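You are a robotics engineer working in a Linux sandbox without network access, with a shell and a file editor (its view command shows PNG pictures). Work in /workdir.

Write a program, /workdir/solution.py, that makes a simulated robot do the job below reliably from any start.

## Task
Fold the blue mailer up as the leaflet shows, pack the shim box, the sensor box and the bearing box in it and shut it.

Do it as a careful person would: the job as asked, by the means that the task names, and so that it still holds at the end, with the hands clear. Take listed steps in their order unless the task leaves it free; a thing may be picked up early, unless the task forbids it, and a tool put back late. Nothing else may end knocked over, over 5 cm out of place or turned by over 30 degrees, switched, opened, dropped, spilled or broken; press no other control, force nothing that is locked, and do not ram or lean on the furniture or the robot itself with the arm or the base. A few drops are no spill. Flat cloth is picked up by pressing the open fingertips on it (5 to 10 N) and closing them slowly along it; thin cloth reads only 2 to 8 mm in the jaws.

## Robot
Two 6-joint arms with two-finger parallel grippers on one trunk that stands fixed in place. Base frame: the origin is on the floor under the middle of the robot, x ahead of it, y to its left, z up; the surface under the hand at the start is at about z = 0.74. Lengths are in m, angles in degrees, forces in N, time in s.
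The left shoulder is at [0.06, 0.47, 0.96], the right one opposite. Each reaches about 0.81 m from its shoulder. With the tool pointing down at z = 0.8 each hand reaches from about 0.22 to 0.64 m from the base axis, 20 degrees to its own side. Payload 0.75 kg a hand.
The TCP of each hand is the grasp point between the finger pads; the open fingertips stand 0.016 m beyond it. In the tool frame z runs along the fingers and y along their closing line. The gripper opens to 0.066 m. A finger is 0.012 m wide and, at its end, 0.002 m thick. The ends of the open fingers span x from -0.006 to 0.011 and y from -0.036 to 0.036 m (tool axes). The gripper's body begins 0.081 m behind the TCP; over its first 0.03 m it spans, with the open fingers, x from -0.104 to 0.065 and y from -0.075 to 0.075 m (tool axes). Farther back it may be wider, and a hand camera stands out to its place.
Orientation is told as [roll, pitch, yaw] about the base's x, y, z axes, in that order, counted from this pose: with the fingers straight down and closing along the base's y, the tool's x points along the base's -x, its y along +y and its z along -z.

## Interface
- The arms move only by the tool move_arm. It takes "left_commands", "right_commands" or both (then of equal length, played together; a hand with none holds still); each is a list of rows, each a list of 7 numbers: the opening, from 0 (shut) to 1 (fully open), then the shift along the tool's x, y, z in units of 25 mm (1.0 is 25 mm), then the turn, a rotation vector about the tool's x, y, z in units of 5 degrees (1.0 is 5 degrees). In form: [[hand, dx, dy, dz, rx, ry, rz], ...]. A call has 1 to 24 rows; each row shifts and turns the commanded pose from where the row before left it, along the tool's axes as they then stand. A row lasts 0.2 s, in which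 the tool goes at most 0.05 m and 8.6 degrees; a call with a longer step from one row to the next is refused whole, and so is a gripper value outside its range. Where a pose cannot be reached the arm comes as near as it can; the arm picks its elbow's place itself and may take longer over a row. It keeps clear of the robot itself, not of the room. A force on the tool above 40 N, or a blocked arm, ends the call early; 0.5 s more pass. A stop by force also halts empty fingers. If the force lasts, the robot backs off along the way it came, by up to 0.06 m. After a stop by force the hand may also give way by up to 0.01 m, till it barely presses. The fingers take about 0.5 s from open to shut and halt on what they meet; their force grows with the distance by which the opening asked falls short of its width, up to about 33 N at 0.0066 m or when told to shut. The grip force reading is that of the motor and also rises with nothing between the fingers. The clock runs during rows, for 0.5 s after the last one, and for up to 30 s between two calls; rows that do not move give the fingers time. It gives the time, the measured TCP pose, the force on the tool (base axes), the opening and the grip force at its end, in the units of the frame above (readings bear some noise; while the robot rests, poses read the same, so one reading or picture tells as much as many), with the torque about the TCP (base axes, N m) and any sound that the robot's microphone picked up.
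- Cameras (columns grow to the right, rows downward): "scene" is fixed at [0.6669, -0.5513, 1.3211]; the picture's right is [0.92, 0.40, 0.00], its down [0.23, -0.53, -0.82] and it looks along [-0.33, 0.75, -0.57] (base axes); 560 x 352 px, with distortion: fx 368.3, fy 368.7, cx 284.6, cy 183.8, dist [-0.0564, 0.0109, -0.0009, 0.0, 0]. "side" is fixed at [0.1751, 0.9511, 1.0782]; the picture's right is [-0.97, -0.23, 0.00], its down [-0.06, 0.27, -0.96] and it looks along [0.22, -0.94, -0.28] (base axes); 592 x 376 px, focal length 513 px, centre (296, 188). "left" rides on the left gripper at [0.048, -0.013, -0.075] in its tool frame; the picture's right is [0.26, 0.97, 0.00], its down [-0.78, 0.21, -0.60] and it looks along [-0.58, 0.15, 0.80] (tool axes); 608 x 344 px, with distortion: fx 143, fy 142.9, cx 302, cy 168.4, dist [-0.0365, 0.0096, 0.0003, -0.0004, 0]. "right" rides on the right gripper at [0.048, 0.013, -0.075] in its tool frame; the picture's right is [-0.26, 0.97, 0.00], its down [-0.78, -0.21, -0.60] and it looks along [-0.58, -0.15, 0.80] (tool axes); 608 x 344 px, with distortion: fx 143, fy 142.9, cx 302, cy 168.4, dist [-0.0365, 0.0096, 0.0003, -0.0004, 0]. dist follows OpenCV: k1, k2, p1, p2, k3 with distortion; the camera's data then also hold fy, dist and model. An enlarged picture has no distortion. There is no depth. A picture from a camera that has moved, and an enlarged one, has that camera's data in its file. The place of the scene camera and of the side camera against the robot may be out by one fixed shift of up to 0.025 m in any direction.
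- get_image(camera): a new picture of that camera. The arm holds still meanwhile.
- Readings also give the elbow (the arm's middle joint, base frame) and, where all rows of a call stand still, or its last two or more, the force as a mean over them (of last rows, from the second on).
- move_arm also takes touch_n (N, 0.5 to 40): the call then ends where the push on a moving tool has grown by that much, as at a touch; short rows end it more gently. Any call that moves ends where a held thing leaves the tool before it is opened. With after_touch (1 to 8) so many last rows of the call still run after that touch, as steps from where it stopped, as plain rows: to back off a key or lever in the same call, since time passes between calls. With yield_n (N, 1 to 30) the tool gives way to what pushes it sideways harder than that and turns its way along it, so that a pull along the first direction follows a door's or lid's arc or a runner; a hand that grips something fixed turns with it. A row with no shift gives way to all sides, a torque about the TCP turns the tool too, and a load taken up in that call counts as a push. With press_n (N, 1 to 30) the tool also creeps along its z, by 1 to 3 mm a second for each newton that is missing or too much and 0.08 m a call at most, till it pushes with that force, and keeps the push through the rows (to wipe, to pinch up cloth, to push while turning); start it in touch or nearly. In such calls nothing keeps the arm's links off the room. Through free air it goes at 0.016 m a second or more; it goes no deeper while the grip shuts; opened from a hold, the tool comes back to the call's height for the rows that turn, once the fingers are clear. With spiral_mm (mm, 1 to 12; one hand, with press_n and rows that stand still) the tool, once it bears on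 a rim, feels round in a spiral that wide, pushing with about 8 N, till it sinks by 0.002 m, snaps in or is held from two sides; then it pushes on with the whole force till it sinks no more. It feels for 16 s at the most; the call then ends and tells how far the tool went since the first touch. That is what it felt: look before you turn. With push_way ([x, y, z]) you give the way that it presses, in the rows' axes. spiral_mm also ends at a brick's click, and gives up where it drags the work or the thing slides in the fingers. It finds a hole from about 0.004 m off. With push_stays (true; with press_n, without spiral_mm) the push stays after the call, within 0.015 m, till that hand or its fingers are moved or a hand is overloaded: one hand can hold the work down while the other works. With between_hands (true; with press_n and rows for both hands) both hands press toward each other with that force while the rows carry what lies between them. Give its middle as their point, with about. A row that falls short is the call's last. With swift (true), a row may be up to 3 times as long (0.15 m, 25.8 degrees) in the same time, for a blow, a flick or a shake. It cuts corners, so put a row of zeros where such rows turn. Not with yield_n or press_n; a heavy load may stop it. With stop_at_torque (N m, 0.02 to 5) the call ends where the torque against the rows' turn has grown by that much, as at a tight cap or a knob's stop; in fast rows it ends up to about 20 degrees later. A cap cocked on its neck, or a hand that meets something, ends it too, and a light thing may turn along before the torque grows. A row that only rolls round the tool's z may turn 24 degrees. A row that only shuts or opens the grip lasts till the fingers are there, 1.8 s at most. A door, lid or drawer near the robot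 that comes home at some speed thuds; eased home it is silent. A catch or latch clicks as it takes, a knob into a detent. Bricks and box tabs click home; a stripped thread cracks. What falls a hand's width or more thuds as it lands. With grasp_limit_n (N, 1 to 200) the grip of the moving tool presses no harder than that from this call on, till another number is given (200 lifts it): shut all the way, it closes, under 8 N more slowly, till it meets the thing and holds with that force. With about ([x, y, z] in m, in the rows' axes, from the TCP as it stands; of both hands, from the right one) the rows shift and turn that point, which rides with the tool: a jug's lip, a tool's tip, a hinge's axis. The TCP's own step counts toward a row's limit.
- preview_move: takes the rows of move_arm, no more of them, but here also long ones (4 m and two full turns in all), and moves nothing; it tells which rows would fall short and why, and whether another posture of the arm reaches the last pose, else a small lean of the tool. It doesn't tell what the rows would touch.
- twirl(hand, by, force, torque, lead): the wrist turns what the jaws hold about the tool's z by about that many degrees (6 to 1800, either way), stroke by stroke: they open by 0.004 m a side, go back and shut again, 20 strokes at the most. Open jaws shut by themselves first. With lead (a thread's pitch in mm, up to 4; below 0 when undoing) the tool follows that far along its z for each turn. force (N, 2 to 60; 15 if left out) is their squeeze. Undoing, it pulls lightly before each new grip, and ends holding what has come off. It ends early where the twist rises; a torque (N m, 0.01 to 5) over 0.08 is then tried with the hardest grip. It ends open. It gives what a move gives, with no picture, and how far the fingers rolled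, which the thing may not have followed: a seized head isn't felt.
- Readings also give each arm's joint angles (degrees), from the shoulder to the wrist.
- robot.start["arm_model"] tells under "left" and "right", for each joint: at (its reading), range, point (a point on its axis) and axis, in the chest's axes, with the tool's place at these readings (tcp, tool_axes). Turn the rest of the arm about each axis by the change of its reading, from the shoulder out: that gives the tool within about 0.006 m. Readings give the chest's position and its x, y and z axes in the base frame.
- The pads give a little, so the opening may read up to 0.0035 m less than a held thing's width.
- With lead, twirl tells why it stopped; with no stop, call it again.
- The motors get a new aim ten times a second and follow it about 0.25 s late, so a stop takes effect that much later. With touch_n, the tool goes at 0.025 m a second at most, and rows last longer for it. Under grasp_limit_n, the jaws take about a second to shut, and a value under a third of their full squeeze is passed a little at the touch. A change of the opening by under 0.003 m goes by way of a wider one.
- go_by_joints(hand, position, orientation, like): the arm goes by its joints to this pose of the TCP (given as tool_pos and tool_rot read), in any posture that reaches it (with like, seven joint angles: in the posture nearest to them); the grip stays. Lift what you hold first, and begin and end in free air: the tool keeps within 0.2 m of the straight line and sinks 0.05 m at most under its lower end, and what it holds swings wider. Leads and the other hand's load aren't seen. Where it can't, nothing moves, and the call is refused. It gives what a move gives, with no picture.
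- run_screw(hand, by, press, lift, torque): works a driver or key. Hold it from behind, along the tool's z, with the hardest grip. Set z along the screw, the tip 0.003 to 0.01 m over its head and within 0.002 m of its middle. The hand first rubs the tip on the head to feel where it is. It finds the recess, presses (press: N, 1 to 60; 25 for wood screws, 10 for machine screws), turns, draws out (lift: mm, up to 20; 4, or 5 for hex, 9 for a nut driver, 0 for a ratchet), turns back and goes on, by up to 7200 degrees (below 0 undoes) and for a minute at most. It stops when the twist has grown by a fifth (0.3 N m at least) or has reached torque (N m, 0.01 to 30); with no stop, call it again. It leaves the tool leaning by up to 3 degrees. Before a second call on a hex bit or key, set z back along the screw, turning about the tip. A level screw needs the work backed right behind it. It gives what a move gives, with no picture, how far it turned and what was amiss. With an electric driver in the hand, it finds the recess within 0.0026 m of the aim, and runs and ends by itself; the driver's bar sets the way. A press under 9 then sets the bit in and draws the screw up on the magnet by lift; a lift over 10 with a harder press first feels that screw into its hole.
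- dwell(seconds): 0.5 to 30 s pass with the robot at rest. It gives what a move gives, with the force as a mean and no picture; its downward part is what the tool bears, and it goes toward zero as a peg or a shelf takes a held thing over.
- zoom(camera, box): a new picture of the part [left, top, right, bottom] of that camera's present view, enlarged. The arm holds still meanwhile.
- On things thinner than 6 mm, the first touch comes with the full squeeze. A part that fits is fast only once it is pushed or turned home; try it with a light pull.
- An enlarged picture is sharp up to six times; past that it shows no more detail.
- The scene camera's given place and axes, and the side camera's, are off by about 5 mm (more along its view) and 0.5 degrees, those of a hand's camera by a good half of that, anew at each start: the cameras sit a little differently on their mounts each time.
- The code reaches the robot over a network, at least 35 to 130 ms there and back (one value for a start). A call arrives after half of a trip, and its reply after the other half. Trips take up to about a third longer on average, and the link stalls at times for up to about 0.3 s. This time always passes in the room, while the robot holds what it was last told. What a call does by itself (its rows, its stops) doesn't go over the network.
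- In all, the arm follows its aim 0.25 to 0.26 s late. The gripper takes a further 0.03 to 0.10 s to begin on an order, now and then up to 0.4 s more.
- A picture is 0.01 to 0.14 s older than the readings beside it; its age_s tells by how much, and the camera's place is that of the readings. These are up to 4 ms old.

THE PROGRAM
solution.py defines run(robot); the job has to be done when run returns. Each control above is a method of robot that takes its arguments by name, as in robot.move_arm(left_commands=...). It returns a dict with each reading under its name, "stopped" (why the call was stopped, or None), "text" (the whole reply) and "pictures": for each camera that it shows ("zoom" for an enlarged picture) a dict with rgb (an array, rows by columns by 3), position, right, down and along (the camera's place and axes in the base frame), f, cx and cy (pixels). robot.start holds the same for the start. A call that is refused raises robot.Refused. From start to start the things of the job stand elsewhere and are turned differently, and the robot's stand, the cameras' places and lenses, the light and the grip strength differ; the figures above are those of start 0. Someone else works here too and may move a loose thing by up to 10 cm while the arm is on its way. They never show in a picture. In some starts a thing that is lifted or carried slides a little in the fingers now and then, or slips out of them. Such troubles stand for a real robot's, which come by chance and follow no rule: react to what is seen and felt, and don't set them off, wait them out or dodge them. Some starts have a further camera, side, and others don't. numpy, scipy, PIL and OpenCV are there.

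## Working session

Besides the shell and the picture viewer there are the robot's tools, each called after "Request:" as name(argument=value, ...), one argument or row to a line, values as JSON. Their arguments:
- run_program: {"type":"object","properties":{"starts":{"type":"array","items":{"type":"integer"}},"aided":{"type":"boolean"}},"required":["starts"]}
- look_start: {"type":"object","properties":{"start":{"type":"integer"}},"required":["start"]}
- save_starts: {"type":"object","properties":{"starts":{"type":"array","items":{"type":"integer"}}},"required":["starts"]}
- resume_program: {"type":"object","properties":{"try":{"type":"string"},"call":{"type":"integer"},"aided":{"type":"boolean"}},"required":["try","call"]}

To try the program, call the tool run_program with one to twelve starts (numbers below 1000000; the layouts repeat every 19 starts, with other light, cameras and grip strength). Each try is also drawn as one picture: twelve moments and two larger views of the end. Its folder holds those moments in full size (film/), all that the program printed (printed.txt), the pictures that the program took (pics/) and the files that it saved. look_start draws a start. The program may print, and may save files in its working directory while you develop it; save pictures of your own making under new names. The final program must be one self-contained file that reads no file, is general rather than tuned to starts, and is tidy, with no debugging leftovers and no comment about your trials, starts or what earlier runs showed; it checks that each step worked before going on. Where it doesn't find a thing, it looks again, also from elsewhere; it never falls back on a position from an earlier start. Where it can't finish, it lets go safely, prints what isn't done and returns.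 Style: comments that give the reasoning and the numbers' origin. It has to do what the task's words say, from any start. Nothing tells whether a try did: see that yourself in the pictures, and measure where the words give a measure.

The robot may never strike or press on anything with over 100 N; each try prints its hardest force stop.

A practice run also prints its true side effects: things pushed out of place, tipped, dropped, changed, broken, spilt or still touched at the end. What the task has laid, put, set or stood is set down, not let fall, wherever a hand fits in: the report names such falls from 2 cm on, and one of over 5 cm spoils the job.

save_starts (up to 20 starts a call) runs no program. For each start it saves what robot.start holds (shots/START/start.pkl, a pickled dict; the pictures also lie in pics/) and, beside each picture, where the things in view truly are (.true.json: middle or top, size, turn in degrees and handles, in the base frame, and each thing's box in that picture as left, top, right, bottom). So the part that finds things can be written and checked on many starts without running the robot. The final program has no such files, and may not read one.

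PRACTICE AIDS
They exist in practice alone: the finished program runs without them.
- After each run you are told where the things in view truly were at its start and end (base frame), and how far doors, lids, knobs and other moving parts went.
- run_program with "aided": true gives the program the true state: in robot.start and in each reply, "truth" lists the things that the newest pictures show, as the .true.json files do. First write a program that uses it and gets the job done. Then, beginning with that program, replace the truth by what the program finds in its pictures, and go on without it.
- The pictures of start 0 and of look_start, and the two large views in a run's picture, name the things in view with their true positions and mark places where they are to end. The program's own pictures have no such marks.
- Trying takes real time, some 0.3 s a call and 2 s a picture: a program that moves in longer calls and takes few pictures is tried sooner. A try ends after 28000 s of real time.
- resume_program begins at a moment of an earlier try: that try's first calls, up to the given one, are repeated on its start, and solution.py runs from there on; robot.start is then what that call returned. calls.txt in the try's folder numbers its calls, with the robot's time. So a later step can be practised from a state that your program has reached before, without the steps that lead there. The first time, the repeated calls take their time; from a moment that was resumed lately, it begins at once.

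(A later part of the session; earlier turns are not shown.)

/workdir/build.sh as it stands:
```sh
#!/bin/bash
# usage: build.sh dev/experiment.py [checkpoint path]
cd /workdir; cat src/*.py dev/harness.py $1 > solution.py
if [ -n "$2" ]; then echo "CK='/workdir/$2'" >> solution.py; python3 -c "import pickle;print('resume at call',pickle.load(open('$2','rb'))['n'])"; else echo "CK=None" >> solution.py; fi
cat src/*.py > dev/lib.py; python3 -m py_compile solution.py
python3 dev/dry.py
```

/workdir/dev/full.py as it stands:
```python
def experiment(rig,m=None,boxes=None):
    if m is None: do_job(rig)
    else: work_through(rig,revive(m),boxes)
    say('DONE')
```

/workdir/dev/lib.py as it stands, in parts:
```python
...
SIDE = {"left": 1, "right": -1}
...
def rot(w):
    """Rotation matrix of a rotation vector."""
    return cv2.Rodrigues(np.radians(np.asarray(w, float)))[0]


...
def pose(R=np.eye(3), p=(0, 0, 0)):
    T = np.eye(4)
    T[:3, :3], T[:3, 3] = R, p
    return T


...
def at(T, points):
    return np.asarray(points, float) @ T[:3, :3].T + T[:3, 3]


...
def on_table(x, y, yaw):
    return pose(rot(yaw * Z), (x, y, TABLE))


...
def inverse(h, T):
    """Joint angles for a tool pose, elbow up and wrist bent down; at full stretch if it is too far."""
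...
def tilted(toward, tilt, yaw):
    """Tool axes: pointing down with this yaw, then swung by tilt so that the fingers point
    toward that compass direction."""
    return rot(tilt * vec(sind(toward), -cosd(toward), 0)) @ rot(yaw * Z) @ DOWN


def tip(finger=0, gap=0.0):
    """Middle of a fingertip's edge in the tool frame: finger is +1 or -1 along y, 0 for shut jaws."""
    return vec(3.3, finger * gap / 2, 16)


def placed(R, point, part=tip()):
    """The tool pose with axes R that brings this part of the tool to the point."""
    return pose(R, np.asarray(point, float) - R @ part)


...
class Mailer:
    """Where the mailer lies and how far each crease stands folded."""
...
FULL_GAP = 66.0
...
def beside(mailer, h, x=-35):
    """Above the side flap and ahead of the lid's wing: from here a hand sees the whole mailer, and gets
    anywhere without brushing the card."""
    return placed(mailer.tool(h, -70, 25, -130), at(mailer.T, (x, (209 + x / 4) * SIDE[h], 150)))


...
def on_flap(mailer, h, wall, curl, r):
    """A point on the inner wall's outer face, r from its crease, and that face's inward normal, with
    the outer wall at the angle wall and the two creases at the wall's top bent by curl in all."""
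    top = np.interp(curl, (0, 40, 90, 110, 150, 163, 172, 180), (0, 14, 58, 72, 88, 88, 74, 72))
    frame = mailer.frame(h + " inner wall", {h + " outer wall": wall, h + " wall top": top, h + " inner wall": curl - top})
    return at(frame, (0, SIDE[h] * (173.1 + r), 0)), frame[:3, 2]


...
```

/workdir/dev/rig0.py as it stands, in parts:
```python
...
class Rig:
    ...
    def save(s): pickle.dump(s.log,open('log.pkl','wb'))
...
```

```bash
cd /workdir; cat src/f_walls.py; cat src/e_fold.py; cat src/d_see.py
```

```text
# ---------------------------------------------------------------- front and back wall

SET = 0.58      # a crease that is held bent for 12 s keeps this share of the angle


def lean_on(rig, h, steps, newtons=0.0, load=0.0):
    """Lead a fingertip through steps of (pose, gap, normal) against a springy flap, bearing down with load.
    The arm is softer than the crease, so the push along the normal is raised by what the last step fell short."""
    arm = rig[h]
    for T, gap, normal in steps:
        arm.part = tip(1, gap)
        rig.move({h: [(T, gap, newtons * normal - load * Z)]}, 30, 20, free=False)
        short = normal @ (at(arm.aim, arm.part) - at(arm.T, arm.part))
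        newtons = float(np.clip(newtons + 0.7 * short / arm.give(normal), 0, 12))
    return newtons


def along(table, x):
    """The table's other columns, interpolated at x in its first."""
    table = np.array(table, float)
    return [np.interp(x, table[:, 0], column) for column in table.T[1:]]


# The left hand as a fork, one finger behind the wall's left end and the ear between the fingers:
# wall angle, then the tool's direction, tilt, roll and opening that keep it off the table and the lid.
FORK = {"back wall": [(0, -90, 60, 0, 66), (12, -90, 65, 5, 66), (25, -95, 72, 20, 66), (40, -100, 75, 35, 66),
                      (60, -100, 76, 55, 66), (80, -96, 74, 75, 66), (98, -95, 71, 92, 66), (112, -95, 67, 92, 66),
                      (134, -95, 65, 93, 66), (144, -99, 59, 100, 66), (160, -95, 52, 102, 66)],
        "front wall": [(0, -90, 60, 0, 66), (12, -90, 64, -5, 66), (25, -85, 68, -20, 66), (40, -80, 70, -35, 66),
                       (60, -80, 67, -55, 66), (80, -84, 63, -75, 66), (98, -85, 61, -90, 66), (112, -85, 59, -90, 56),
                       (126, -82, 56, -90, 46), (140, -80, 52, -90, 36), (160, -80, 46, -90, 30)]}


def fork(mailer, wall, angle, y=82, z=0, r=57):
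    """Pose, opening and push direction of the fork with its fingertip r up the wall's outer face."""
    toward, tilt, roll, gap = along(FORK[wall], angle)
    frame = mailer.frame(wall, {wall: angle})
    point = at(frame, (np.sign(PANELS[wall][1][0]) * (56.5 + r), y, z))
    # Past upright the push turns downward, so that the table's friction alone can hold the mailer.
    way = mailer.frame(wall, {wall: np.interp(angle, (0, 80, 104, 130, 160), (0, 80, 136, 168, 173))})[:3, 2]
    return placed(mailer.tool("left", toward, tilt, toward + 90, roll), point, tip(1, gap)), gap, way


def fork_shut(mailer, wall, angle, r):
    """The fork shut on the wall's end and its ear, and turned outward as far as the arm's reach allows. That
    bends the ear out: left as it was lifted, it would jam on the side flap as the wall passes upright."""
    end, ear = np.sign(PANELS[wall][1][0]), "left %s ear" % wall.split()[0]
    frame = mailer.frame(wall, {wall: angle})
    bent = mailer.frame(ear, {wall: angle, ear: np.interp(angle, (78, 102, 128), (-6, -21, -16))})
    R = from_side("left", bent, {1: -17, -1: 32}[end]) @ rot(180 * Z)
    return placed(R, at(frame, (end * (56.5 + r), 85, 0.5))), 0, frame[:3, 2]


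def hold_floor(rig, mailer, h, spot, lean, newtons):
    T = placed(mailer.tool(h, *lean), at(mailer.T, (*spot, CARD + 1.5)))
    rig.travel({h: (pose(p=40 * Z) @ T, 0)})
    rig.hold({h: T}, newtons)


def fork_under(rig, mailer, wall, spot, lean):
    """Slide a finger under the raised left ear and on under the flat wall."""
    arm, end = rig["left"], np.sign(PANELS[wall][1][0])
    arm.part = tip(1, FULL_GAP)

    def to(y, tilt, z):
        return placed(mailer.tool("left", -90, tilt, 0), at(mailer.T, (104 * end, y, z)), arm.part)
    rig.move({"left": [to(155, 30, 25), to(152, 58, 10), to(150, 58, 5)]}, 80)
    rig.settle("left")
    hold_floor(rig, mailer, "right", spot, lean, 14)
    # The fingertip rises as soon as it is under the ear: pushed along the table, it would dig in.
    rig.move({"left": [to(139, 58, 5.2), fork(mailer, wall, 0, 122, 6.5, 52)[0]]}, 30, free=False)
    if arm.off > 12:
        raise GiveUp("the finger did not get under the ear")
    rig.move({"left": [(fork(mailer, wall, 0, 88, 7, 52)[0], FULL_GAP, -1.5 * mailer.T[:3, 1])]}, 30, free=False)


def fork_in(rig, mailer, wall):
    angle = mailer.angles[wall] - 7
    rig["left"].part = tip(1, FULL_GAP)
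    out, gap, _ = fork(mailer, wall, angle, y=175)
    rig.travel({"left": (pose(p=50 * Z) @ out, gap)})
    rig.move({"left": [out, fork(mailer, wall, angle)[0]]}, 80)


def fork_out(rig, mailer, wall, held):
    """Let the wall spring back from where it was held, and draw the fork out sideways."""
    mailer.angles[wall] = SET * held
    T, gap, way = fork(mailer, wall, (held + 2 * SET * held) / 3)
    rig.move({"left": [(T, gap, way), (*fork(mailer, wall, SET * held)[:2], NO_PUSH)]}, 40, 20, free=False)
    out = fork(mailer, wall, SET * held - 7, y=175)[0]
    rig.move({"left": [fork(mailer, wall, SET * held - 7)[0], out, pose(p=70 * Z) @ out]}, 100)
    rig["left"].part = tip()


def drag(rig, mailer, h, shift):
    """The hand that holds the floor down slides the mailer along."""
    arm = rig[h]
    arm.from_here()
    start = arm.aim
    rig.move({h: [(pose(p=0.1 * shift) @ start, 0, 6 * unit(shift) - 12 * Z), pose(p=shift) @ start]}, 35, free=False)
    mailer.T = pose(p=(at(arm.T, tip()) - at(start, tip())) * (1, 1, 0)) @ mailer.T


def raise_wall(rig, mailer, wall):
    """Lift the wall's left ear, get a finger under it and keep the wall upright till it has taken a set."""
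    end = np.sign(PANELS[wall][1][0])
    spot, lean = {1: ((5, -10), (5, 30, -85)), -1: ((15, -40), (-45, 24, -178))}[end]
    rig.travel({"left": (placed(mailer.tool("left", -90, 10, 0), at(mailer.T, (92 * end, 170, 130))), FULL_GAP),
                "right": (placed(mailer.tool("right", *lean), at(mailer.T, (-20, -150, 140))), 0)})
    for _ in range(4):
        glance(rig, mailer, ["left"], 3)
        if lift_ear(rig, mailer, end):
            break
        rig.move({"left": [pose(p=70 * Z) @ rig["left"].aim]})
    else:
        raise GiveUp("the ear of the %s would not lift" % wall)
    trace(rig, "lifted")
    fork_under(rig, mailer, wall, spot, lean)
    lean_on(rig, "left", [fork(mailer, wall, a) for a in (12, 25, 40, 52, 64, 76, 82)])
    rig.wait(8)
    trace(rig, "up")
    fork_out(rig, mailer, wall, 84)
    rig.travel({"left": (beside(mailer, "left"), FULL_GAP)})
    # With the wall still flat, the lid would slide into whatever stands behind the work place.
    if glance(rig, mailer, ["left"], 6, unsure=[wall]) and mailer.angles[wall] > 30:
        drag(rig, mailer, "right", WORK[:3, 3] - mailer.T[:3, 3])
    rig.let_up("right", by=10)
    rig.move({"right": [pose(p=mailer.T[:3, :3] @ way) @ rig["right"].aim for way in ((-5, -10, 40), (-15, -110, 100))]})


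def overbend(rig, mailer, wall, angle):
    """Bend a raised wall far over the floor, so that it springs back to upright."""
    arm, helper, end = rig["left"], rig["right"], np.sign(PANELS[wall][1][0])
    spot, lean = {1: ((-38, -15), (0, 47, -90)), -1: ((26, -81), (-90, 50, -88))}[end]
    if end < 0:
        # The helper's rail has to pass under the lid's wing.
        R = mailer.tool("right", *lean)
        rig.travel({"right": (placed(R, at(mailer.T, (-10, -150, 70))), 0)})
        rig.move({"right": [placed(R, at(mailer.T, (15, -125, 16)))]})
        rig.hold({"right": placed(R, at(mailer.T, (*spot, CARD + 1.5)))}, 22)
    else:
        hold_floor(rig, mailer, "right", spot, lean, 19)
    grip, y, r = helper.T, 82, 62
    fork_in(rig, mailer, wall)
    first = max(mailer.angles[wall] + 4, 78)
    newtons = lean_on(rig, "left", [fork(mailer, wall, a, r=r) for a in np.linspace(mailer.angles[wall] + 4, first, 3)])
    # Shut on the wall, the hand also presses the mailer's left side down, or it would turn about the helper.
    T, _, way = fork_shut(mailer, wall, first, r)
    rig.move({"left": [(T, 0, newtons * way), T]}, 40, 25, free=False, least=0.4, squeeze=200)
    trace(rig, "shut %.1f" % arm.gap)
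    last = 102 if end > 0 else 128      # as far as the wrist rolls, or the gripper's rail clears the table
    newtons = lean_on(rig, "left", [fork_shut(mailer, wall, a, r) for a in np.arange(last, first - 4, -8)[::-1]], newtons, 9)
    rig.wait(4 if end > 0 else 1)
    trace(rig, "over F%.1f" % newtons)

    def press(a, newtons):
        T, gap, way = fork(mailer, wall, a, y, r=r)
        arm.part = tip(1, gap)
        return T, gap, newtons * way

    def felt():
        """The wall's angle from the fingertip's place; the finger meets the front wall 5 mm ahead of its tip."""
        x, _, z = at(inv(mailer.T @ pose(p=(56.5 * end, 0, CARD / 2))) @ arm.T, arm.part)
        return np.degrees(np.arctan2(z, x * end) + (2 if end > 0 else -6) / np.hypot(x, z))
    newtons = 5.0 if end > 0 else 13.0
    rig.move({"left": [press(last, newtons)]}, 40, 25, free=False)
    for a in [a for a in (118, 134, 143) if a > last] + [angle] * 8:
        rig.move({"left": [press(a - 2, newtons)]}, 15, 10, free=False)
        rig.wait(1.5 if a < angle else 2.5)
        mailer.T, grip = pose(p=(at(helper.T, tip()) - at(grip, tip())) * (1, 1, 0)) @ mailer.T, helper.T
        trace(rig, "F%.1f felt %.0f" % (newtons, felt()))
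        newtons = float(np.clip(newtons + 0.6 * (a - felt()) + 2.5 * (a < angle), 5, 24))
    held = felt()
    rig.move({"left": [press(135, 6), press(122, 3)]}, 45, 30, free=False)
    fork_out(rig, mailer, wall, held)
    # The side flaps have bent the ears outward, and the helper has bent the lid back.
    mailer.angles.update({"%s %s ear" % (h, wall.split()[0]): -15 for h in SIDE})
    if end > 0:
        mailer.angles["lid"] = -12
    rig.let_up("right", by=10)
    rig.move({"right": [pose(p=mailer.T[:3, :3] @ way) @ helper.aim
                        for way in {1: [(-10, -30, 40), (-25, -120, 90)], -1: [(-10, -50, 5), (-40, -80, 70)]}[end]]})


# ---------------------------------------------------------------- ways of working the card

# Where the mailer is worked on: flat, it just fits between the trunk and the things at the back of the
# table; with its back wall up, it lies where the hands reach all round it.
FIRST, WORK = on_table(345, 0, 0), on_table(408, 3, 0)


def from_side(h, frame, slant):
    """Tool axes that come from this hand's side and close across a panel, slanting toward its x."""
    z, y = frame[:3, :3] @ vec(sind(slant), -SIDE[h] * cosd(slant), 0), SIDE[h] * frame[:3, 2]
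    return np.array([np.cross(y, z), y, z]).T


def shift_blank(rig, mailer, goal):
    """Slide the mailer to goal under a fingertip of each hand: the pads grip the card far better
    than the table does, so the hands' readings also tell where it has got to. On the flat blank each
    hand takes the spot nearest to x = 340, well within reach and off the trunk; later it takes the side flap."""
    if mailer.angles["back wall"] < 30:
        poses = {h: placed(tilted(-80 * s, 18, -20 * s), min(
            (at(mailer.T, (x, s * y, CARD + 0.7)) for x, y in ((0, 150), (45, 150), (90, 115), (185, 110))),
            key=lambda p: abs(p[0] - 340))) for h, s in SIDE.items()}
    else:
        poses = {h: placed(mailer.tool(h, -90, 15, -120), at(mailer.T, (-20, s * 180, CARD + 0.7))) for h, s in SIDE.items()}
    rig.travel({h: (pose(p=50 * Z) @ poses[h], 0) for h in SIDE})
    rig.hold(poses, 5)
    before = np.array([at(inv(mailer.T) @ rig[h].T, tip()) for h in SIDE])
    # The table's drag (friction about 0.5) is given to the joints too, or the fingers would dig in.
    way = np.array([at(blend(mailer.T, goal, t), before) for t in np.linspace(0, 1, 6)])
    rig.move({h: [(placed(poses[h][:3, :3], b), 0, 3 * (b - a) / (np.linalg.norm(b - a) + 1) - 5 * Z)
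                  for a, b in zip(way[:-1, k], way[1:, k])] for k, h in enumerate(SIDE)}, 40)
    after = np.array([at(rig[h].T, tip()) for h in SIDE])
    yaw = np.degrees(np.diff([np.arctan2(*(p[0] - p[1])[1::-1]) for p in (before, after)]))[0]
    mailer.T = on_table(*(after.mean(0) - rot(yaw * Z) @ before.mean(0))[:2], yaw)
    rig.let_up(*SIDE, by=50)


def carry(rig, mailer, goal):
    """Slide the mailer to goal by its upright front wall, which one hand takes by the top 14 mm."""
    frame, shift = mailer.frame("front wall"), goal @ inv(mailer.T)
    grips = [(h, placed(from_side(h, frame, slant) @ rot(roll * Z), at(frame, (-115.5, 24 * s, CARD / 2))))
             for h, s in SIDE.items() for slant in (90, 75, 60) for roll in (0, 180)]
    room, h, T = max(((min(ease(mailer, h, T, 26), slack(h, shift @ T)), h, T) for h, T in grips), key=lambda way: way[0])
    if room > 6:
        rig.travel({h: (pose(p=55 * Z) @ T, 26)})
        rig.move({h: [T]}, 80)
        rig.move({h: [(T, 0)] * 3}, free=False, squeeze=200)
        rig.move({h: [shift @ T]}, 40, 15, free=False)
        mailer.T = goal
        rig.move({h: [(shift @ T, 26), shift @ T, pose(p=55 * Z) @ shift @ T]}, 80, free=False, least=0.4)


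def bring(rig, mailer):
    """Slide the mailer to the work place unless it lies there. The folding pushes it away from the robot,
    and beyond these bounds the wrists run out of reach."""
    for _ in range(2):
        flat = mailer.angles["back wall"] < 30
        goal = FIRST if flat else WORK
        x, y, _, _, _, yaw = apart(goal, mailer.T)
        if np.linalg.norm((x, y, 2 * yaw)) < 14 or not flat and -16 < x < 25 and abs(y) < 25 and abs(yaw) < 8:
            return
        (carry if mailer.angles["front wall"] > 70 else shift_blank)(rig, mailer, goal)
        trace(rig, "brought")
        survey(rig, mailer)


def lift_ear(rig, mailer, end):
    """Raise a flat left ear by its cut edge and keep it at 30 degrees till its crease has taken a set; tells
    whether it stayed up. One fingertip stands on the wall behind the crease. The other lands on the table
    3 mm outside the edge, closes on it with a light force, and rises with it by friction."""
    arm, edge = rig["left"], mailer.T @ pose(rot(90 * Z), (92 * end, 142.5, 0))
    axis, shut = edge[:3, 1], FULL_GAP - 20
    R = max((edge[:3, :3] @ rot(np.degrees(2.8 / FULL_GAP) * Y) @ rot(yaw * Z) @ DOWN for yaw in (90, -90)),
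            key=lambda R: -abs(inverse("left", placed(R, edge[:3, 3]))[5]))
    finger = np.sign(R[:, 1] @ edge[:3, 0])

    def to(z):
        return placed(R, at(edge, (3, 0, z)), tip(finger, FULL_GAP))
    rig.move({"left": [(to(35), FULL_GAP)]}, 200, 50)
    rig.move({"left": [to(8)]}, 60)
    rig.settle("left", within=1.5)
    rig.move({"left": [to(-2)]}, 15, free=False)
    arm.from_here()
    arm.part, arm.drag, arm.push = tip(-finger, FULL_GAP), np.zeros(6), -10 * Z
    pivot, T = at(arm.T, arm.part), pose(p=-1.5 * edge[:3, 0]) @ arm.T
    rig.move({"left": [(turn_about(pivot, 0.5 * axis) @ T, shut)] * 5}, free=False, squeeze=5.5)
    # The ear is 52.5 mm long and the fingertips are 63 mm apart, so the hand turns less than the ear.
    rig.move({"left": [turn_about(pivot, -a * 52.5 / 63 * axis) @ T for a in np.linspace(0, 30, 11)[1:]]},
             20, 10, free=False)
    if arm.gap > shut + 2:
        rig.wait(5)
    held = arm.gap > shut + 2
    arm.from_here()
    arm.part, arm.push = tip(), NO_PUSH
    rig.move({"left": [(arm.aim, FULL_GAP), pose(p=15 * Z + 6 * edge[:3, 0]) @ arm.aim]}, 60, free=False, least=0.4)
    return held


# ---------------------------------------------------------------- keeping track of the mailer

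def beside(mailer, h, x=-35):
    """Above the side flap and ahead of the lid's wing: from here a hand sees the whole mailer, and gets
    anywhere without brushing the card."""
    return placed(mailer.tool(h, -70, 25, -130), at(mailer.T, (x, (209 + x / 4) * SIDE[h], 150)))


def side_creases(h):
    return [h + " outer wall", h + " wall top", h + " inner wall"]


def lies_flat(mailer, name):
    return name == "floor" or abs(mailer.angles[name]) < 2 and lies_flat(mailer, PANELS[name][0])


def glance(rig, mailer, hands, off=2.0, loose=(), unsure=()):
    """Correct the mailer from what these hands see where they are; it may be off by that many mm. The loose
    creases may be off by 15 degrees and the unsure ones by any angle. Tells whether the pictures agree."""
    def spread(name):
        if name in loose or name in unsure:
            return 15
        fixed = lies_flat(mailer, name) or name.split()[0] in mailer.latched and "wing" not in name
        return 0.5 if fixed else 10 if name == "lid" else 5
    new, stray, met = fit_mailer([rig.look(h) for h in hands], mailer,
                                 vec(off, off, off / 2.5, *map(spread, mailer.angles)), unsure)
    note(rig, mailer, new, stray, met)
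    # The white print puts up to 0.17 of a true fit's silhouette off the blue. With the boxes inside it is up
    # to 0.3, but then 400 or more edge points are met.
    if stray > 0.2 + met / 2500 or met < 50 * len(hands):
        return False
    mailer.T = new.T
    for name, angle in new.angles.items():
        if spread(name) > 0.5:
            mailer.angles[name] = max(angle, 0) if lies_flat(mailer, PANELS[name][0]) else angle
    return True


def survey(rig, mailer, loose=(), unsure=()):
    """Both hands, free of the card, look at the mailer: from beside it, and if they cannot make it out
    there, from higher up."""
    def go(rise):
        # A blank that is still flat may lie too near the trunk for the hands to get beside it.
        near = mailer if mailer.angles["back wall"] > 30 else Mailer(FIRST)
        rig.travel({h: (pose(p=rise * vec(-0.3, 0.4 * s, 1)) @ beside(near, h), FULL_GAP) for h, s in SIDE.items()})
    for rise, off in ((0, 10), (70, 30), (130, 30)):
        go(rise)
        before = mailer.T
        if glance(rig, mailer, SIDE, off, loose, unsure):
            if not rise and np.linalg.norm(apart(before, mailer.T)) < 30:
                return
            go(0)
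            if glance(rig, mailer, SIDE, 5, loose):
                return
        unsure = [name for name in mailer.angles if name.split()[0] not in mailer.latched or "wing" in name]
    raise GiveUp("the mailer cannot be made out")
```

```bash
cd /workdir; ./build.sh dev/full.py >/dev/null 2>&1; cd dev; cat > t_q.py <<'E'
from lib import *
np.set_printoptions(precision=1,suppress=True)
for (x,y,yaw) in ((408,3,0),(410,3,1),(416,5,-3),(425,20,-7),(395,-20,7)):
  for h,s in SIDE.items():
    m=Mailer(on_table(x,y,yaw))
    def axes(tilt): return m.T[:3,:3]@rot(-s*tilt*X)@tilted(0,10,-170*s)
    print(x,y,yaw,h)
    for wall,curl,r,tilt in ((30,22,34,18),(88,44,14,22),(87,110,24,20),(87,164,60,1),(90,180,61,0)):
        p,n=on_flap(m,h,wall,curl,r)
        T=placed(axes(tilt),p,tip(s,40))
        print('   ',T[:3,3],inverse(h,T))
    T=placed(axes(0),at(m.T,(0,89.5*s,117)));print('  top',T[:3,3],inverse(h,T))
    T=beside(m,h);print('  bes',T[:3,3],inverse(h,T))
E
python3 t_q.py; ls ../runs/083_start59/ ../runs/083_start59/film; ls ../runs/083_start59/pics | tail
```

```text
408 3 0 left
    [398.6 209.7 816.1] [  33.3   19.9  116.9   21.    26.3 -152.7]
    [398.6 111.8 838.9] [  43.1   25.   103.2   17.3   30.4 -138.3]
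    [398.6  93.1 818.5] [  45.5   29.6   99.2   12.8   30.4 -132.5]
    [398.6  91.6 773.2] [  51.    40.9   85.6   -9.8   46.9 -112.7]
    [398.6 107.3 770.2] [  50.    39.8   88.5  -10.7   45.8 -112.9]
  top [402.   91.9 872.2] [  50.9   32.1   80.2   -8.8   61.6 -115.3]
  bes [368.5 207.2 905.2] [  33.3    5.   118.9   24.2   38.1 -113.5]
408 3 0 right
    [ 398.6 -203.7  816.1] [  34.1   20.4  116.1   20.3   26.4 -151.3]
    [ 398.6 -105.8  838.9] [  43.7   25.6  102.2   16.7   30.7 -137.1]
    [398.6 -87.1 818.5] [  46.1   30.3   98.    12.2   30.9 -131.5]
    [398.6 -85.6 773.2] [  51.4   41.6   84.1   -9.7   47.7 -112.3]
    [ 398.6 -101.3  770.2] [  50.5   40.5   87.1  -10.6   46.6 -112.6]
  top [402.  -85.9 872.2] [  51.3   32.9   78.7   -8.8   62.4 -115. ]
  bes [ 368.5 -201.2  905.2] [  34.1    5.6  118.2   23.7   38.  -112.4]
410 3 1 left
    [397.  209.5 816.1] [  33.6   19.7  117.3   20.4   25.8 -150.9]
    [398.7 111.7 838.9] [  43.3   24.9  103.3   16.5   30.1 -136.5]
    [399.   93.  818.5] [  45.7   29.6   99.2   12.    30.3 -130.8]
    [399.1  91.4 773.2] [  51.    41.    85.3   -9.9   47.2 -111.6]
    [398.8 107.1 770.2] [  50.1   39.9   88.3  -10.8   46.1 -111.8]
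  top [402.5  91.8 872.2] [  50.9   32.2   80.    -8.9   61.9 -114.3]
  bes [367.  206.5 905.2] [  33.7    4.7  119.3   23.6   37.5 -111.8]
410 3 1 right
    [ 404.2 -203.8  816.1] [  33.4   21.1  114.9   20.9   27.3 -153.2]
    [ 402.5 -106.   838.9] [  43.1   26.1  101.3   17.5   31.4 -139.2]
    [402.2 -87.3 818.5] [  45.6   30.7   97.2   13.1   31.5 -133.6]
    [402.1 -85.7 773.2] [  51.    41.9   83.5   -9.5   47.8 -113.9]
    [ 402.4 -101.4  770.2] [  50.1   40.7   86.5  -10.4   46.6 -114.2]
  top [405.6 -86.  872.2] [  51.    33.3   78.1   -8.6   62.4 -116.5]
  bes [ 374.1 -201.9  905.2] [  33.3    6.4  117.    24.3   38.9 -114.4]
416 5 -3 left
    [417.4 211.9 816.1] [  31.    22.2  112.9   22.5   29.3 -158.6]
    [412.3 114.2 838.9] [  41.1   26.5  100.5   19.8   32.8 -144.7]
    [411.3  95.5 818.5] [  43.7   30.9   96.8   15.4   32.5 -139.2]
    [411.3  94.  773.2] [  49.5   41.7   84.    -9.    47.1 -117.7]
    [412.1 109.6 770.2] [  48.5   40.6   86.7   -9.9   46.  -118. ]
  top [414.7  94.1 872.2] [  49.4   33.    78.6   -8.2   61.7 -120.1]
  bes [387.3 211.  905.2] [  30.5    7.7  115.2   25.8   41.  -119.7]
416 5 -3 right
    [ 395.8 -200.9  816.1] [  35.2   20.1  116.6   18.    25.3 -145.3]
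    [ 400.9 -103.2  838.9] [  44.3   25.9  101.6   14.1   30.2 -131.6]
    [401.9 -84.5 818.5] [  46.5   30.7   97.1    9.8   30.8 -126.2]
    [402.  -83.  773.2] [  51.4   42.5   82.3  -10.    49.  -109.3]
    [401.2 -98.6 770.2] [  50.6   41.2   85.5  -10.9   47.8 -109.5]
  top [405.4 -83.5 872.2] [  51.3   34.    76.9   -9.1   63.6 -112. ]
  bes [ 365.9 -196.9  905.2] [  35.6    5.2  118.6   21.8   36.4 -106.7]
425 20 -7 left
    [440.9 226.3 816.1] [  26.9   24.4  108.9   24.5   33.3 -167.5]
    [428.9 129.2 838.9] [  37.5   27.5   98.8   23.2   35.7 -154.4]
    [426.7 110.6 818.5] [  40.3   31.5   95.8   19.1   34.6 -149. ]
    [426.5 109.1 773.2] [  46.7   41.2   84.8   -7.8   45.9 -125.1]
    [428.4 124.6 770.2] [  45.6   40.4   87.2   -8.8   44.9 -125.5]
  top [429.9 109.  872.2] [  46.8   32.5   79.4   -7.3   60.5 -127. ]
  bes [410.7 227.5 905.2] [  25.8   10.5  111.2   27.6   45.4 -128.6]
425 20 -7 right
    [ 390.5 -184.   816.1] [  38.5   20.7  115.6   12.5   24.4 -133.4]
    [402.4 -86.9 838.9] [  46.4   27.6   98.6    9.1   30.5 -121.5]
    [404.7 -68.3 818.5] [  48.3   32.7   93.5    5.3   31.8 -116.9]
    [404.9 -66.8 773.2] [  52.5   45.3   76.8  -10.2   52.4 -104.6]
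    [403.  -82.3 770.2] [  51.8   43.8   80.4  -11.    51.1 -104.7]
  top [408.2 -67.5 872.2] [  52.3   37.2   71.1   -9.3   66.9 -107.3]
  bes [ 360.9 -177.9  905.2] [ 39.6   6.  117.6  17.3  34.5 -95.8]
395 -20 7 left
    [360.5 184.  816.1] [  41.6   17.6  120.9   11.    21.7 -129.3]
    [372.4  86.9 838.9] [  49.4   24.6  103.9    7.3   27.8 -117.4]
    [374.7  68.3 818.5] [  51.3   29.8   98.9    3.5   29.1 -112.7]
    [374.9  66.8 773.2] [  55.3   42.3   82.7  -11.    50.  -100.9]
    [373.   82.3 770.2] [  54.6   40.9   86.2  -11.7   48.7 -101. ]
  top [378.2  67.5 872.2] [  55.1   33.7   77.3   -9.8   64.6 -104. ]
  bes [330.9 177.9 905.2] [ 43.    2.3 122.5  15.6  32.5 -91.5]
395 -20 7 right
    [ 410.9 -226.3  816.1] [  29.    20.8  115.3   25.7   30.1 -167.3]
    [ 398.9 -129.2  838.9] [  40.    24.   105.    23.6   32.4 -152.9]
    [ 396.7 -110.6  818.5] [  42.9   28.2  101.9   19.2   31.3 -147.2]
    [ 396.5 -109.1  773.2] [  49.4   38.2   90.9   -8.8   43.2 -121.5]
    [ 398.4 -124.6  770.2] [  48.3   37.4   93.3   -9.8   42.2 -121.8]
  top [ 399.9 -109.   872.2] [  49.4   28.9   85.8   -7.9   58.2 -123.8]
  bes [ 380.7 -227.5  905.2] [  28.     6.2  117.3   27.9   43.  -127.4]
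../runs/083_start59/:
calls.txt
film
film.png
pics
printed.txt
solution.py

../runs/083_start59/film:
00_0s.png
01_43s.png
02_81s.png
03_141s.png
04_211s.png
05_320s.png
06_427s.png
07_543s.png
08_638s.png
09_750s.png
10_846s.png
11_984s.png
599_scene.json
599_scene.png
600_left.json
600_left.png
601_right.json
601_right.png
608_left.json
608_left.png
609_right.json
609_right.png
```

View /workdir/runs/083_start59/film.png

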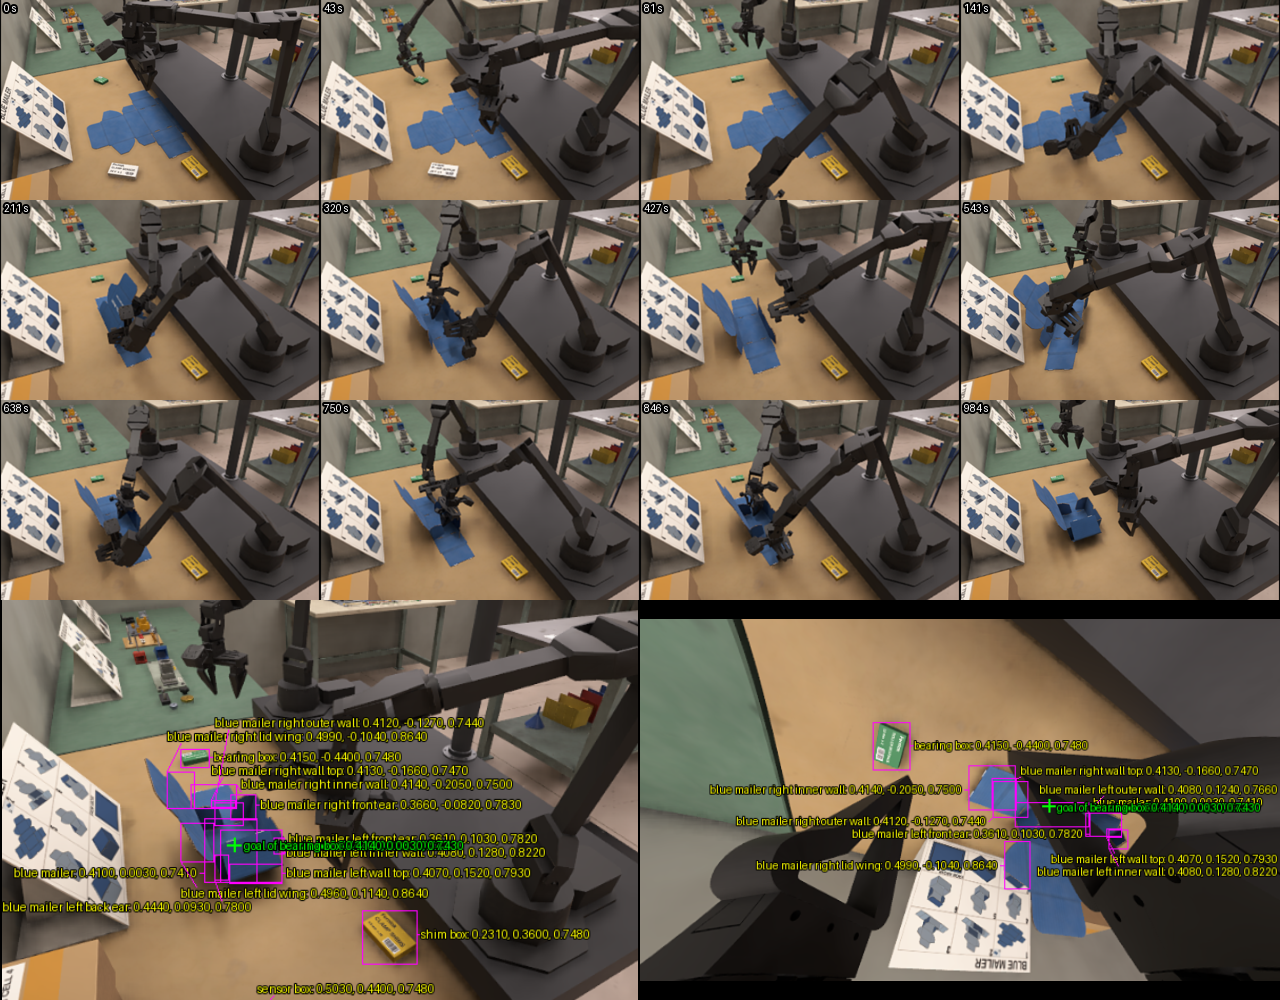

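```bash
cd /workdir; sed -n 495,560p runs/083_start59/calls.txt | tr '\n' ';'; echo; ls runs/083_start59/pics/*.png | tail -24 | xargs -n1 basename | tr '\n' ' '; echo; sed -n 385,446p runs/083_start64/calls.txt | tr '\n' ';';  ls runs/083_start64/pics/*.png | tail -24 | xargs -n1 basename | tr '\n' ' '; cat dev/full.py; cat build.sh final.sh
```

```text
495 842.5 s move_arm;496 843.4 s move_arm;497 844.8 s move_arm;498 846.4 s move_arm;499 847.7 s move_arm;500 848.9 s move_arm;501 850.1 s move_arm;502 851.3 s move_arm;503 852.5 s move_arm;504 853.7 s move_arm;505 854.9 s move_arm;506 856.1 s move_arm;507 857.3 s move_arm;508 861.3 s dwell;509 862.7 s move_arm;510 863.9 s move_arm;511 864.0 s get_image;512 866.7 s move_arm;513 867.5 s move_arm;514 868.3 s move_arm;515 869.1 s move_arm;516 870.9 s move_arm;517 876.3 s move_arm;518 877.7 s move_arm;519 883.3 s dwell;520 886.5 s move_arm;521 888.5 s move_arm;522 888.5 s get_image;523 894.1 s move_arm;524 895.7 s move_arm;525 901.1 s move_arm;526 902.5 s move_arm;527 905.2 s move_arm;528 907.0 s move_arm;529 908.2 s move_arm;530 910.4 s move_arm;531 912.8 s move_arm;532 914.6 s move_arm;533 915.8 s move_arm;534 916.6 s move_arm;535 917.4 s move_arm;536 918.1 s move_arm;537 918.9 s move_arm;538 920.1 s move_arm;539 921.9 s move_arm;540 922.9 s move_arm;541 923.9 s move_arm;542 927.0 s move_arm;543 927.9 s move_arm;544 929.5 s move_arm;545 932.6 s move_arm;546 932.7 s get_image;547 932.8 s get_image;548 933.4 s get_image;549 933.4 s get_image;550 933.5 s get_image;551 936.9 s move_arm;552 938.3 s move_arm;553 939.5 s move_arm;554 940.9 s move_arm;555 943.5 s move_arm;556 945.9 s move_arm;557 946.0 s get_image;558 946.0 s get_image;559 949.3 s move_arm;560 950.7 s move_arm;
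456_right.png 470_left.png 471_right.png 472_scene.png 473_left.png 474_right.png 481_right.png 495_right.png 512_left.png 513_right.png 514_scene.png 515_left.png 516_right.png 522_left.png 541_left.png 561_left.png 572_left.png 597_left.png 598_right.png 599_scene.png 600_left.png 601_right.png 608_left.png 609_right.png 
385 673.5 s dwell;386 674.9 s move_arm;387 676.1 s move_arm;388 676.2 s get_image;389 678.1 s move_arm;390 678.9 s move_arm;391 680.3 s move_arm;392 681.9 s move_arm;393 683.0 s move_arm;394 684.2 s move_arm;395 685.4 s move_arm;396 686.6 s move_arm;397 687.8 s move_arm;398 689.0 s move_arm;399 690.1 s move_arm;400 691.3 s move_arm;401 692.5 s move_arm;402 693.9 s move_arm;403 695.1 s move_arm;404 695.2 s get_image;405 697.9 s move_arm;406 698.7 s move_arm;407 699.5 s move_arm;408 700.3 s move_arm;409 702.0 s move_arm;410 707.5 s move_arm;411 708.8 s move_arm;412 714.4 s dwell;413 717.6 s move_arm;414 719.6 s move_arm;415 719.7 s get_image;416 725.3 s move_arm;417 726.9 s move_arm;418 732.3 s move_arm;419 734.2 s move_arm;420 736.8 s move_arm;421 738.3 s move_arm;422 740.1 s move_arm;423 741.3 s move_arm;424 743.5 s move_arm;425 746.1 s move_arm;426 748.1 s move_arm;427 749.4 s move_arm;428 750.2 s move_arm;429 751.0 s move_arm;430 751.7 s move_arm;431 752.5 s move_arm;432 753.7 s move_arm;433 754.9 s move_arm;434 756.0 s move_arm;435 757.0 s move_arm;436 759.1 s move_arm;437 760.1 s move_arm;438 761.7 s move_arm;439 764.7 s move_arm;440 764.8 s get_image;441 764.9 s get_image;442 765.4 s get_image;443 765.4 s get_image;444 765.5 s get_image;445 768.8 s move_arm;446 770.3 s move_arm;316_left.png 329_left.png 347_left.png 348_right.png 349_scene.png 350_left.png 351_right.png 358_right.png 371_right.png 389_left.png 390_right.png 391_scene.png 392_left.png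 393_right.png 399_left.png 415_left.png 433_left.png 450_left.png 461_left.png 487_left.png 488_right.png 489_scene.png 490_left.png 491_right.png def experiment(rig,m=None,boxes=None):
    if m is None: do_job(rig)
    else: work_through(rig,revive(m),boxes)
    say('DONE')
#!/bin/bash
# usage: build.sh dev/experiment.py [checkpoint path]
cd /workdir; cat src/*.py dev/harness.py $1 > solution.py
if [ -n "$2" ]; then echo "CK='/workdir/$2'" >> solution.py; python3 -c "import pickle;print('resume at call',pickle.load(open('$2','rb'))['n'])"; else echo "CK=None" >> solution.py; fi
cat src/*.py > dev/lib.py; python3 -m py_compile solution.py
python3 dev/dry.py
#!/bin/bash
# writes the final solution.py: src without the development hooks
cd /workdir; cat src/*.py | grep -vE '^\s+(trace|note|note_box|begun|stage|mishap)\(rig' | python3 -c "
import sys,re; s=sys.stdin.read(); s=re.sub(r'\n{4,}','\n\n\n',s); s=re.sub(r'\n+(# -{20,})',r'\n\n\n\1',s); sys.stdout.write(s)" > solution.py; python3 -m py_compile solution.py; wc solution.py
```

```bash
cd /workdir/dev; cat > t_q.py <<'E'
from lib import *
np.set_printoptions(precision=1,suppress=True)
for (x,y,yaw) in ((408,3,0),(416,5,-3),(425,20,-7),(395,-20,7)):
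  for h,s in SIDE.items():
    m=Mailer(on_table(x,y,yaw))
    def axes(tilt,yw=-170,lean=10): return m.T[:3,:3]@rot(-s*tilt*X)@tilted(0,lean,yw*s)
    print(x,y,yaw,h)
    for wall,tilt in ((38,40),(55,38),(72,32),(87,24)):
        frame = m.frame(h + " outer wall", {h + " outer wall": wall})
        T=placed(axes(tilt), at(frame, (0, s * 155, 0)), tip(-s, FULL_GAP))
        if wall==38:
            U=pose(p=70 * Z + 15 * s * m.T[:3, 1])@T
            print('  up',U[:3,3],inverse(h,U))
        print('    ',T[:3,3],inverse(h,T))
E
python3 t_q.py
```

```text
408 3 0 left
  up [407.7 145.9 882. ] [ 32.3  16.9 114.2  60.5  30.5 177. ]
     [407.7 130.9 812. ] [ 34.2  27.7 113.9  79.8  25.6 156.8]
     [407.7 116.8 824.4] [ 36.6  26.7 111.   68.4  24.4 170.2]
     [407.7  97.3 831.1] [  40.6   27.2  105.    43.2   24.4 -162.7]
     [407.7  77.3 831.4] [  45.    30.    96.6   18.5   30.4 -137. ]
408 3 0 right
  up [ 407.7 -139.9  882. ] [ 33.1  17.3 113.4  60.1  30.2 178.1]
     [ 407.7 -124.9  812. ] [ 34.9  28.1 113.1  79.3  25.3 158. ]
     [ 407.7 -110.8  824.4] [ 37.3  27.1 110.2  67.7  24.1 171.6]
     [407.7 -91.3 831.1] [  41.3   27.8  104.    42.2   24.5 -161.1]
     [407.7 -71.3 831.4] [  45.5   30.7   95.4   17.8   30.8 -135.8]
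416 5 -3 left
  up [423.1 147.7 882. ] [ 30.1  19.4 110.1  58.1  34.8 175.9]
     [422.4 132.7 812. ] [ 32.   29.7 110.   73.5  29.3 159.4]
     [421.6 118.6 824.4] [ 34.4  28.6 107.4  64.3  28.3 170.6]
     [420.6  99.1 831.1] [  38.6   28.9  101.9   43.4   28.  -166.6]
     [419.6  79.2 831.4] [  43.2   31.4   94.    21.    32.8 -143.2]
416 5 -3 right
  up [ 408.2 -137.7  882. ] [  34.1   17.   114.1   60.4   27.4 -179.2]
     [ 409.  -122.7  812. ] [ 35.9  27.9 113.5  82.   22.8 158.4]
     [ 409.7 -108.6  824.4] [ 38.1  27.  110.4  68.4  21.6 173.9]
     [410.7 -89.1 831.1] [  41.9   27.9  103.7   39.7   22.8 -155.8]
     [411.8 -69.2 831.4] [  45.9   31.1   94.6   15.2   30.4 -130.5]
425 20 -7 left
  up [442.1 161.9 882. ] [ 26.2  21.9 105.8  55.7  40.9 172.8]
     [440.3 147.  812. ] [ 28.2  31.6 106.1  67.4  34.9 159.6]
     [438.5 133.  824.4] [ 30.6  30.3 104.1  60.6  33.9 168.5]
     [436.2 113.6 831.1] [  35.1   30.2   99.5   44.3   32.8 -173.3]
     [433.7  93.8 831.4] [  40.    32.    92.9   24.5   35.6 -152.5]
425 20 -7 right
  up [ 407.3 -121.8  882. ] [  37.3   17.5  113.3   58.6   22.8 -172. ]
     [ 409.1 -106.9  812. ] [ 38.9  28.5 112.4  84.6  18.5 161.6]
     [410.8 -92.9 824.4] [  40.9   27.9  108.7   66.3   17.7 -178.7]
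     [413.2 -73.5 831.1] [  44.2   29.3  101.2   32.6   20.9 -143.6]
     [415.6 -53.7 831.4] [  47.6   33.    91.    10.1   30.9 -120.8]
395 -20 7 left
  up [377.3 121.8 882. ] [  40.3   14.1  118.7   62.4   19.9 -174. ]
     [379.1 106.9 812. ] [ 41.9  25.8 117.9  95.8  16.6 152.3]
     [380.8  92.9 824.4] [ 43.9  25.1 114.2  74.8  14.9 174.8]
     [383.2  73.5 831.1] [  47.1   26.3  106.7   33.2   17.6 -142.2]
     [385.6  53.7 831.4] [  50.5   30.    96.6    8.4   28.  -117. ]
395 -20 7 right
  up [ 412.1 -161.9  882. ] [ 28.2  18.  112.4  58.6  38.2 170.6]
     [ 410.3 -147.   812. ] [ 30.3  28.3 112.7  73.   32.4 154.8]
     [ 408.5 -133.   824.4] [ 32.9  26.9 110.6  65.5  31.1 164.6]
     [ 406.2 -113.6  831.1] [  37.5   26.8  105.9   47.3   29.5 -175. ]
     [403.7 -93.8 831.4] [  42.5   28.6   99.2   25.1   32.1 -151.3]
```

```bash
cd /workdir; python3 -c "
from PIL import Image
fs=['59/pics/572_left','59/pics/597_left','59/pics/598_right','64/pics/461_left','64/pics/487_left','64/pics/488_right']
ims=[Image.open('runs/083_start%s.png'%f) for f in fs]
W=Image.new('RGB',(1216,344*3))
for i,im in enumerate(ims): W.paste(im,(608*(i//3),344*(i%3)))
W.save('v/a.png')"; cat dev/harness.py
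```

```text
# ================= development only =================
import pickle, os, sys, time, copy
np.set_printoptions(precision=1,suppress=True,linewidth=200)
class Spy:
    def __init__(s,robot,n=0):
        s.robot=robot; s.start=robot.start; s.Refused=robot.Refused; s.n=n; s.log=[]; s.last=robot.start; s.rig=None; s.tag=''; s.things={}; s.see(robot.start)
    def see(s,r):
        for t in r.get('truth',[]): s.things[t['name']]=dict(t,n=s.n)
    def __getattr__(s,name):
        f=getattr(s.robot,name)
        def call(**k):
            r=f(**k); s.n+=1; s.see(r)
            if 'clock' in r: s.last=r
            elif 'truth' in r: s.last=dict(s.last,truth=r['truth'])
            e=dict(n=s.n,name=name,k=k,r=dict(r),tag=s.tag)
            if name=='move_arm' or name=='dwell': e['r'].pop('pictures',None)
            if s.rig: e['arms']={h:dict(a.__dict__) for h,a in s.rig.arms.items()}; e['scene_fix']=np.eye(4); e['fix']=getattr(s.rig,'fix',np.eye(4))
            s.log.append(e)
            for line in r.get('text','').split('\n'):
                if 'clock' in r and not line.startswith(('left_','right_','chest','clock')) and 'joints allow' not in line and 'stops so far' not in line: say('   [%d] TEXT'%s.n,line[:90])
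            return r
        return call
_out=None
def say(*a):
    global _out
    if _out is None: _out=open('out.txt','w')
    print(*a,file=_out,flush=True)
SHORT={'front wall':'F','back wall':'B','lid':'lid','tuck flap':'tuck'}
for _s in ('left','right'):
    for _k,_v in (('front ear','fe'),('back ear','be'),('outer wall','out'),('wall top','top'),('inner wall','in'),('lid wing','wing')): SHORT[_s+' '+_k]=_s[0].upper()+_v
def truth(rig,only=None):
    tr={t['name']:t for t in rig.robot.last.get('truth',[])}; o=[]
    if 'blue mailer' in tr: m=tr['blue mailer']; o.append('M(%d,%d,%d y%d t%s)'%(*(1000*np.array(m['centre'])-[0,0,741]),wrap(m['yaw']+90),m['tilt']))
    for k,v in SHORT.items():
        t=tr.get('blue mailer '+k)
        if t and (only is None and abs(t['now'])>1.6 or only and v in only.split()): o.append('%s=%d'%(v,round(t['now'])))
    return ' '.join(o)
def checkpoint(name,rig,**state):
    d={k:v for k,v in rig.__dict__.items() if k!='robot'}
    pickle.dump(dict(n=rig.robot.n,arms={h:a.__dict__ for h,a in rig.arms.items()},rig={k:v for k,v in d.items() if k!='arms'},state=state,start0=rig.robot.start0,things=rig.robot.things,last={k:v for k,v in rig.robot.last.items() if k!='pictures'}),open('ck_%s.pkl'%name,'wb'))
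def begin(robot,ck=None):
    spy=Spy(robot)
    if ck is None:
        rig=Rig(spy); spy.start0={k:v for k,v in robot.start['pictures'].items()}; state={}
    else:
        c=min((pickle.load(open(k,'rb')) for k in ck.split(',')),key=lambda c:sum(np.linalg.norm(c['arms'][h]['read'][:3,3]-1000*np.array(robot.start[h+'_tool_pos'])) for h in SIDE)); rig=Rig.__new__(Rig); rig.__dict__.update(c['rig']); rig.robot=spy; rig.arms={}
        for h,d in c['arms'].items(): a=Arm.__new__(Arm); a.part=tip(); a.__dict__.update(d); rig.arms[h]=a
        spy.n=c['n']; spy.start0=c['start0']; state=c['state']; spy.things=c.get('things',{})
    spy.rig=rig
    return rig,state
def run(robot):
    rig,state=begin(robot,CK)
    try: experiment(rig,**state)
    except Exception:
        import traceback; say(traceback.format_exc()[-700:])
    say('END t%.0f'%rig.robot.last['clock'],truth(rig,'F B lid tuck Lwing Rwing'),'| all:',{SHORT[k]:round(t['now']) for k in SHORT for t in [rig.robot.things.get('blue mailer '+k)] if t}); boxes_now(rig)
    pickle.dump(rig.robot.log,open('log.pkl','wb'))
PIV={'back wall':(56.5,0),'front wall':(-56.5,0),'lid':(129.5,0),'tuck flap':(239.3,0)}
for _h,_s in SIDE.items():
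    for _k,_v in (('front ear',(-93.8,90)),('back ear',(93.8,90)),('outer wall',(0,93.2)),('wall top',(0,166.2)),('inner wall',(0,173.1)),('lid wing',(182.9,82.2))): PIV[_h+' '+_k]=(_v[0],_v[1]*_s)
_LAST=dict(T=np.eye(4),angles={})
def true_mailer(reply,angles=None):
    tr={t['name']:t for t in reply.get('truth',[])}; m=tr.get('blue mailer'); M=Mailer(np.eye(4))
    M.angles.update(angles or _LAST['angles'])
    seen={k:tr['blue mailer '+k] for k in PIV if 'blue mailer '+k in tr}
    for k,t in seen.items(): M.angles[k]=t['now']
    def known(k): return k=='floor' or k in seen and known(PANELS[k][0])
    ks=[k for k in seen if known(PANELS[k][0])]
    A=np.array([vec(0,0,1)]*bool(m)+[at(M.frame(PANELS[k][0]),(*PIV[k],1.5)) for k in ks]); Bp=1000*np.array(([m['centre']] if m else [])+[seen[k]['pivot'] for k in ks])
    M.seen=list(seen); M.known=bool(m) or len(ks)>1
    if not M.known: M.T=_LAST['T']; return M
    f=lambda x:np.r_[(at(on_table(*x),A)-Bp)[:,:2].ravel(),wrap(x[2]-m['yaw']-90) if m else 0]
    M.T=on_table(*least_squares(f,[*Bp[0,:2],m['yaw']+90 if m else 0]).x); _LAST.update(T=M.T,angles=dict(M.angles)); return M
def true_place(rig): return true_mailer(rig.robot.last).T
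def aided(rig): return 'truth' in rig.robot.last
TR=dict(m=None,hands='lr',only=None)
DRY=False
def trace(rig,tag):
    s=tag+' #%d t%.0f'%(rig.robot.n,rig.robot.last['clock']); I=inv(rig.fix@true_place(rig)) if aided(rig) else inv(TR['m'].T)
    for h in SIDE:
        if h[0] in TR['hands']:
            a=rig[h]; p=a.part; s+=' %s%s e%s'%(h[0],np.round(at(I@a.T,p)).astype(int),np.round(at(I@a.aim,p)-at(I@a.T,p)).astype(int))
    say('  '+' '.join(s.split()).replace('[ ','['),truth(rig,TR['only']))
def revive(d):
    m=Mailer(np.eye(4)); m.__dict__.update(d); TR['m']=m; return m
def begun(rig,m,boxes):
    TR['m']=m; rig.fix=m.T@inv(true_place(rig)) if aided(rig) else np.eye(4)
def stage(rig,m,boxes,what,attempt):
    say('STAGE %s (%d) #%d t%.0f at(%.0f,%.0f,%.0f)'%(what,attempt,rig.robot.n,rig.robot.last['clock'],*m.T[:2,3],heading(m.T)))
    if rig.robot.last['clock']>TR.get('until',1500) or attempt>2: raise SystemError('enough')
    checkpoint(str(rig.robot.n),rig,m=m.__dict__,boxes=boxes)
    N='L' if 'left' in what else 'R'
    TR['only']='B lid Lbe' if 'back wall' in what else 'F Lfe' if 'front wall' in what else 'F B lid' if 'packed' in what else 'F B %sfe %sbe'%(N,N) if 'ears' in what else 'F B %sout %stop %sin'%(N,N,N) if 'latched' in what else 'F B lid tuck Lwing Rwing'
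def mishap(rig,trouble):
    import traceback
    say('MISHAP #%d'%rig.robot.n,trouble,'in',' '.join('%s:%d'%(f.name,f.lineno) for f in traceback.extract_tb(trouble.__traceback__)[2:] if f.name not in('move','row','<listcomp>','<dictcomp>'))); trace(rig,'at')
def note(rig,m,new,stray,met):
    L=rig.robot.log; k=0
    while k<len(L) and L[-1-k]['name']=='get_image' and 'prior' not in L[-1-k]: L[-1-k].update(prior=(m.T.copy(),dict(m.angles),set(m.latched)),tag='survey',fit=(new.T,dict(new.angles))); k+=1
    s='  seen #%d stray %.2f met %d moved %s'%(rig.robot.n,stray,met,np.round(apart(m.T,new.T)[[0,1,5]]).astype(int))
    if aided(rig):
        t=true_mailer(dict(truth=[x for e in L[-max(k,1):] for x in e['r'].get('truth',[])]),new.angles)
        s+=' err %s '%(apart(rig.fix@t.T,new.T)[[0,1,5]] if t.known else '?')+' '.join('%s%.0f:%+.0f'%(SHORT[k],a,new.angles[k]-a) for k,a in t.angles.items() if abs(new.angles[k]-a)>4)
    else: s+=' '+' '.join('%s=%.0f'%(SHORT[k],a) for k,a in new.angles.items() if abs(a-m.angles[k])>4)
    say(s)
def note_box(rig,name,box,match):
    t=rig.robot.things.get(name); s='  box #%d %s %.2f (%.0f,%.0f,%.0f)'%(rig.robot.n,name[:4],match,*box[:2,3],heading(box))
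    if t: s+=' err (%.0f %.0f %.0f)'%(*(box[:2,3]-at(rig.fix,1000*np.array(t['centre']))[:2]),(heading(box)-t['yaw']+90)%180-90)
    say(s)
def boxes_now(rig):
    I=inv(true_place(rig)); say('  boxes',[(t['name'][:4],np.round(at(I,1000*np.array(t['centre']))).astype(int).tolist(),round(wrap(t['yaw']+heading(I))),t['tilt']) for k,t in rig.robot.things.items() if k in BOXES])
```

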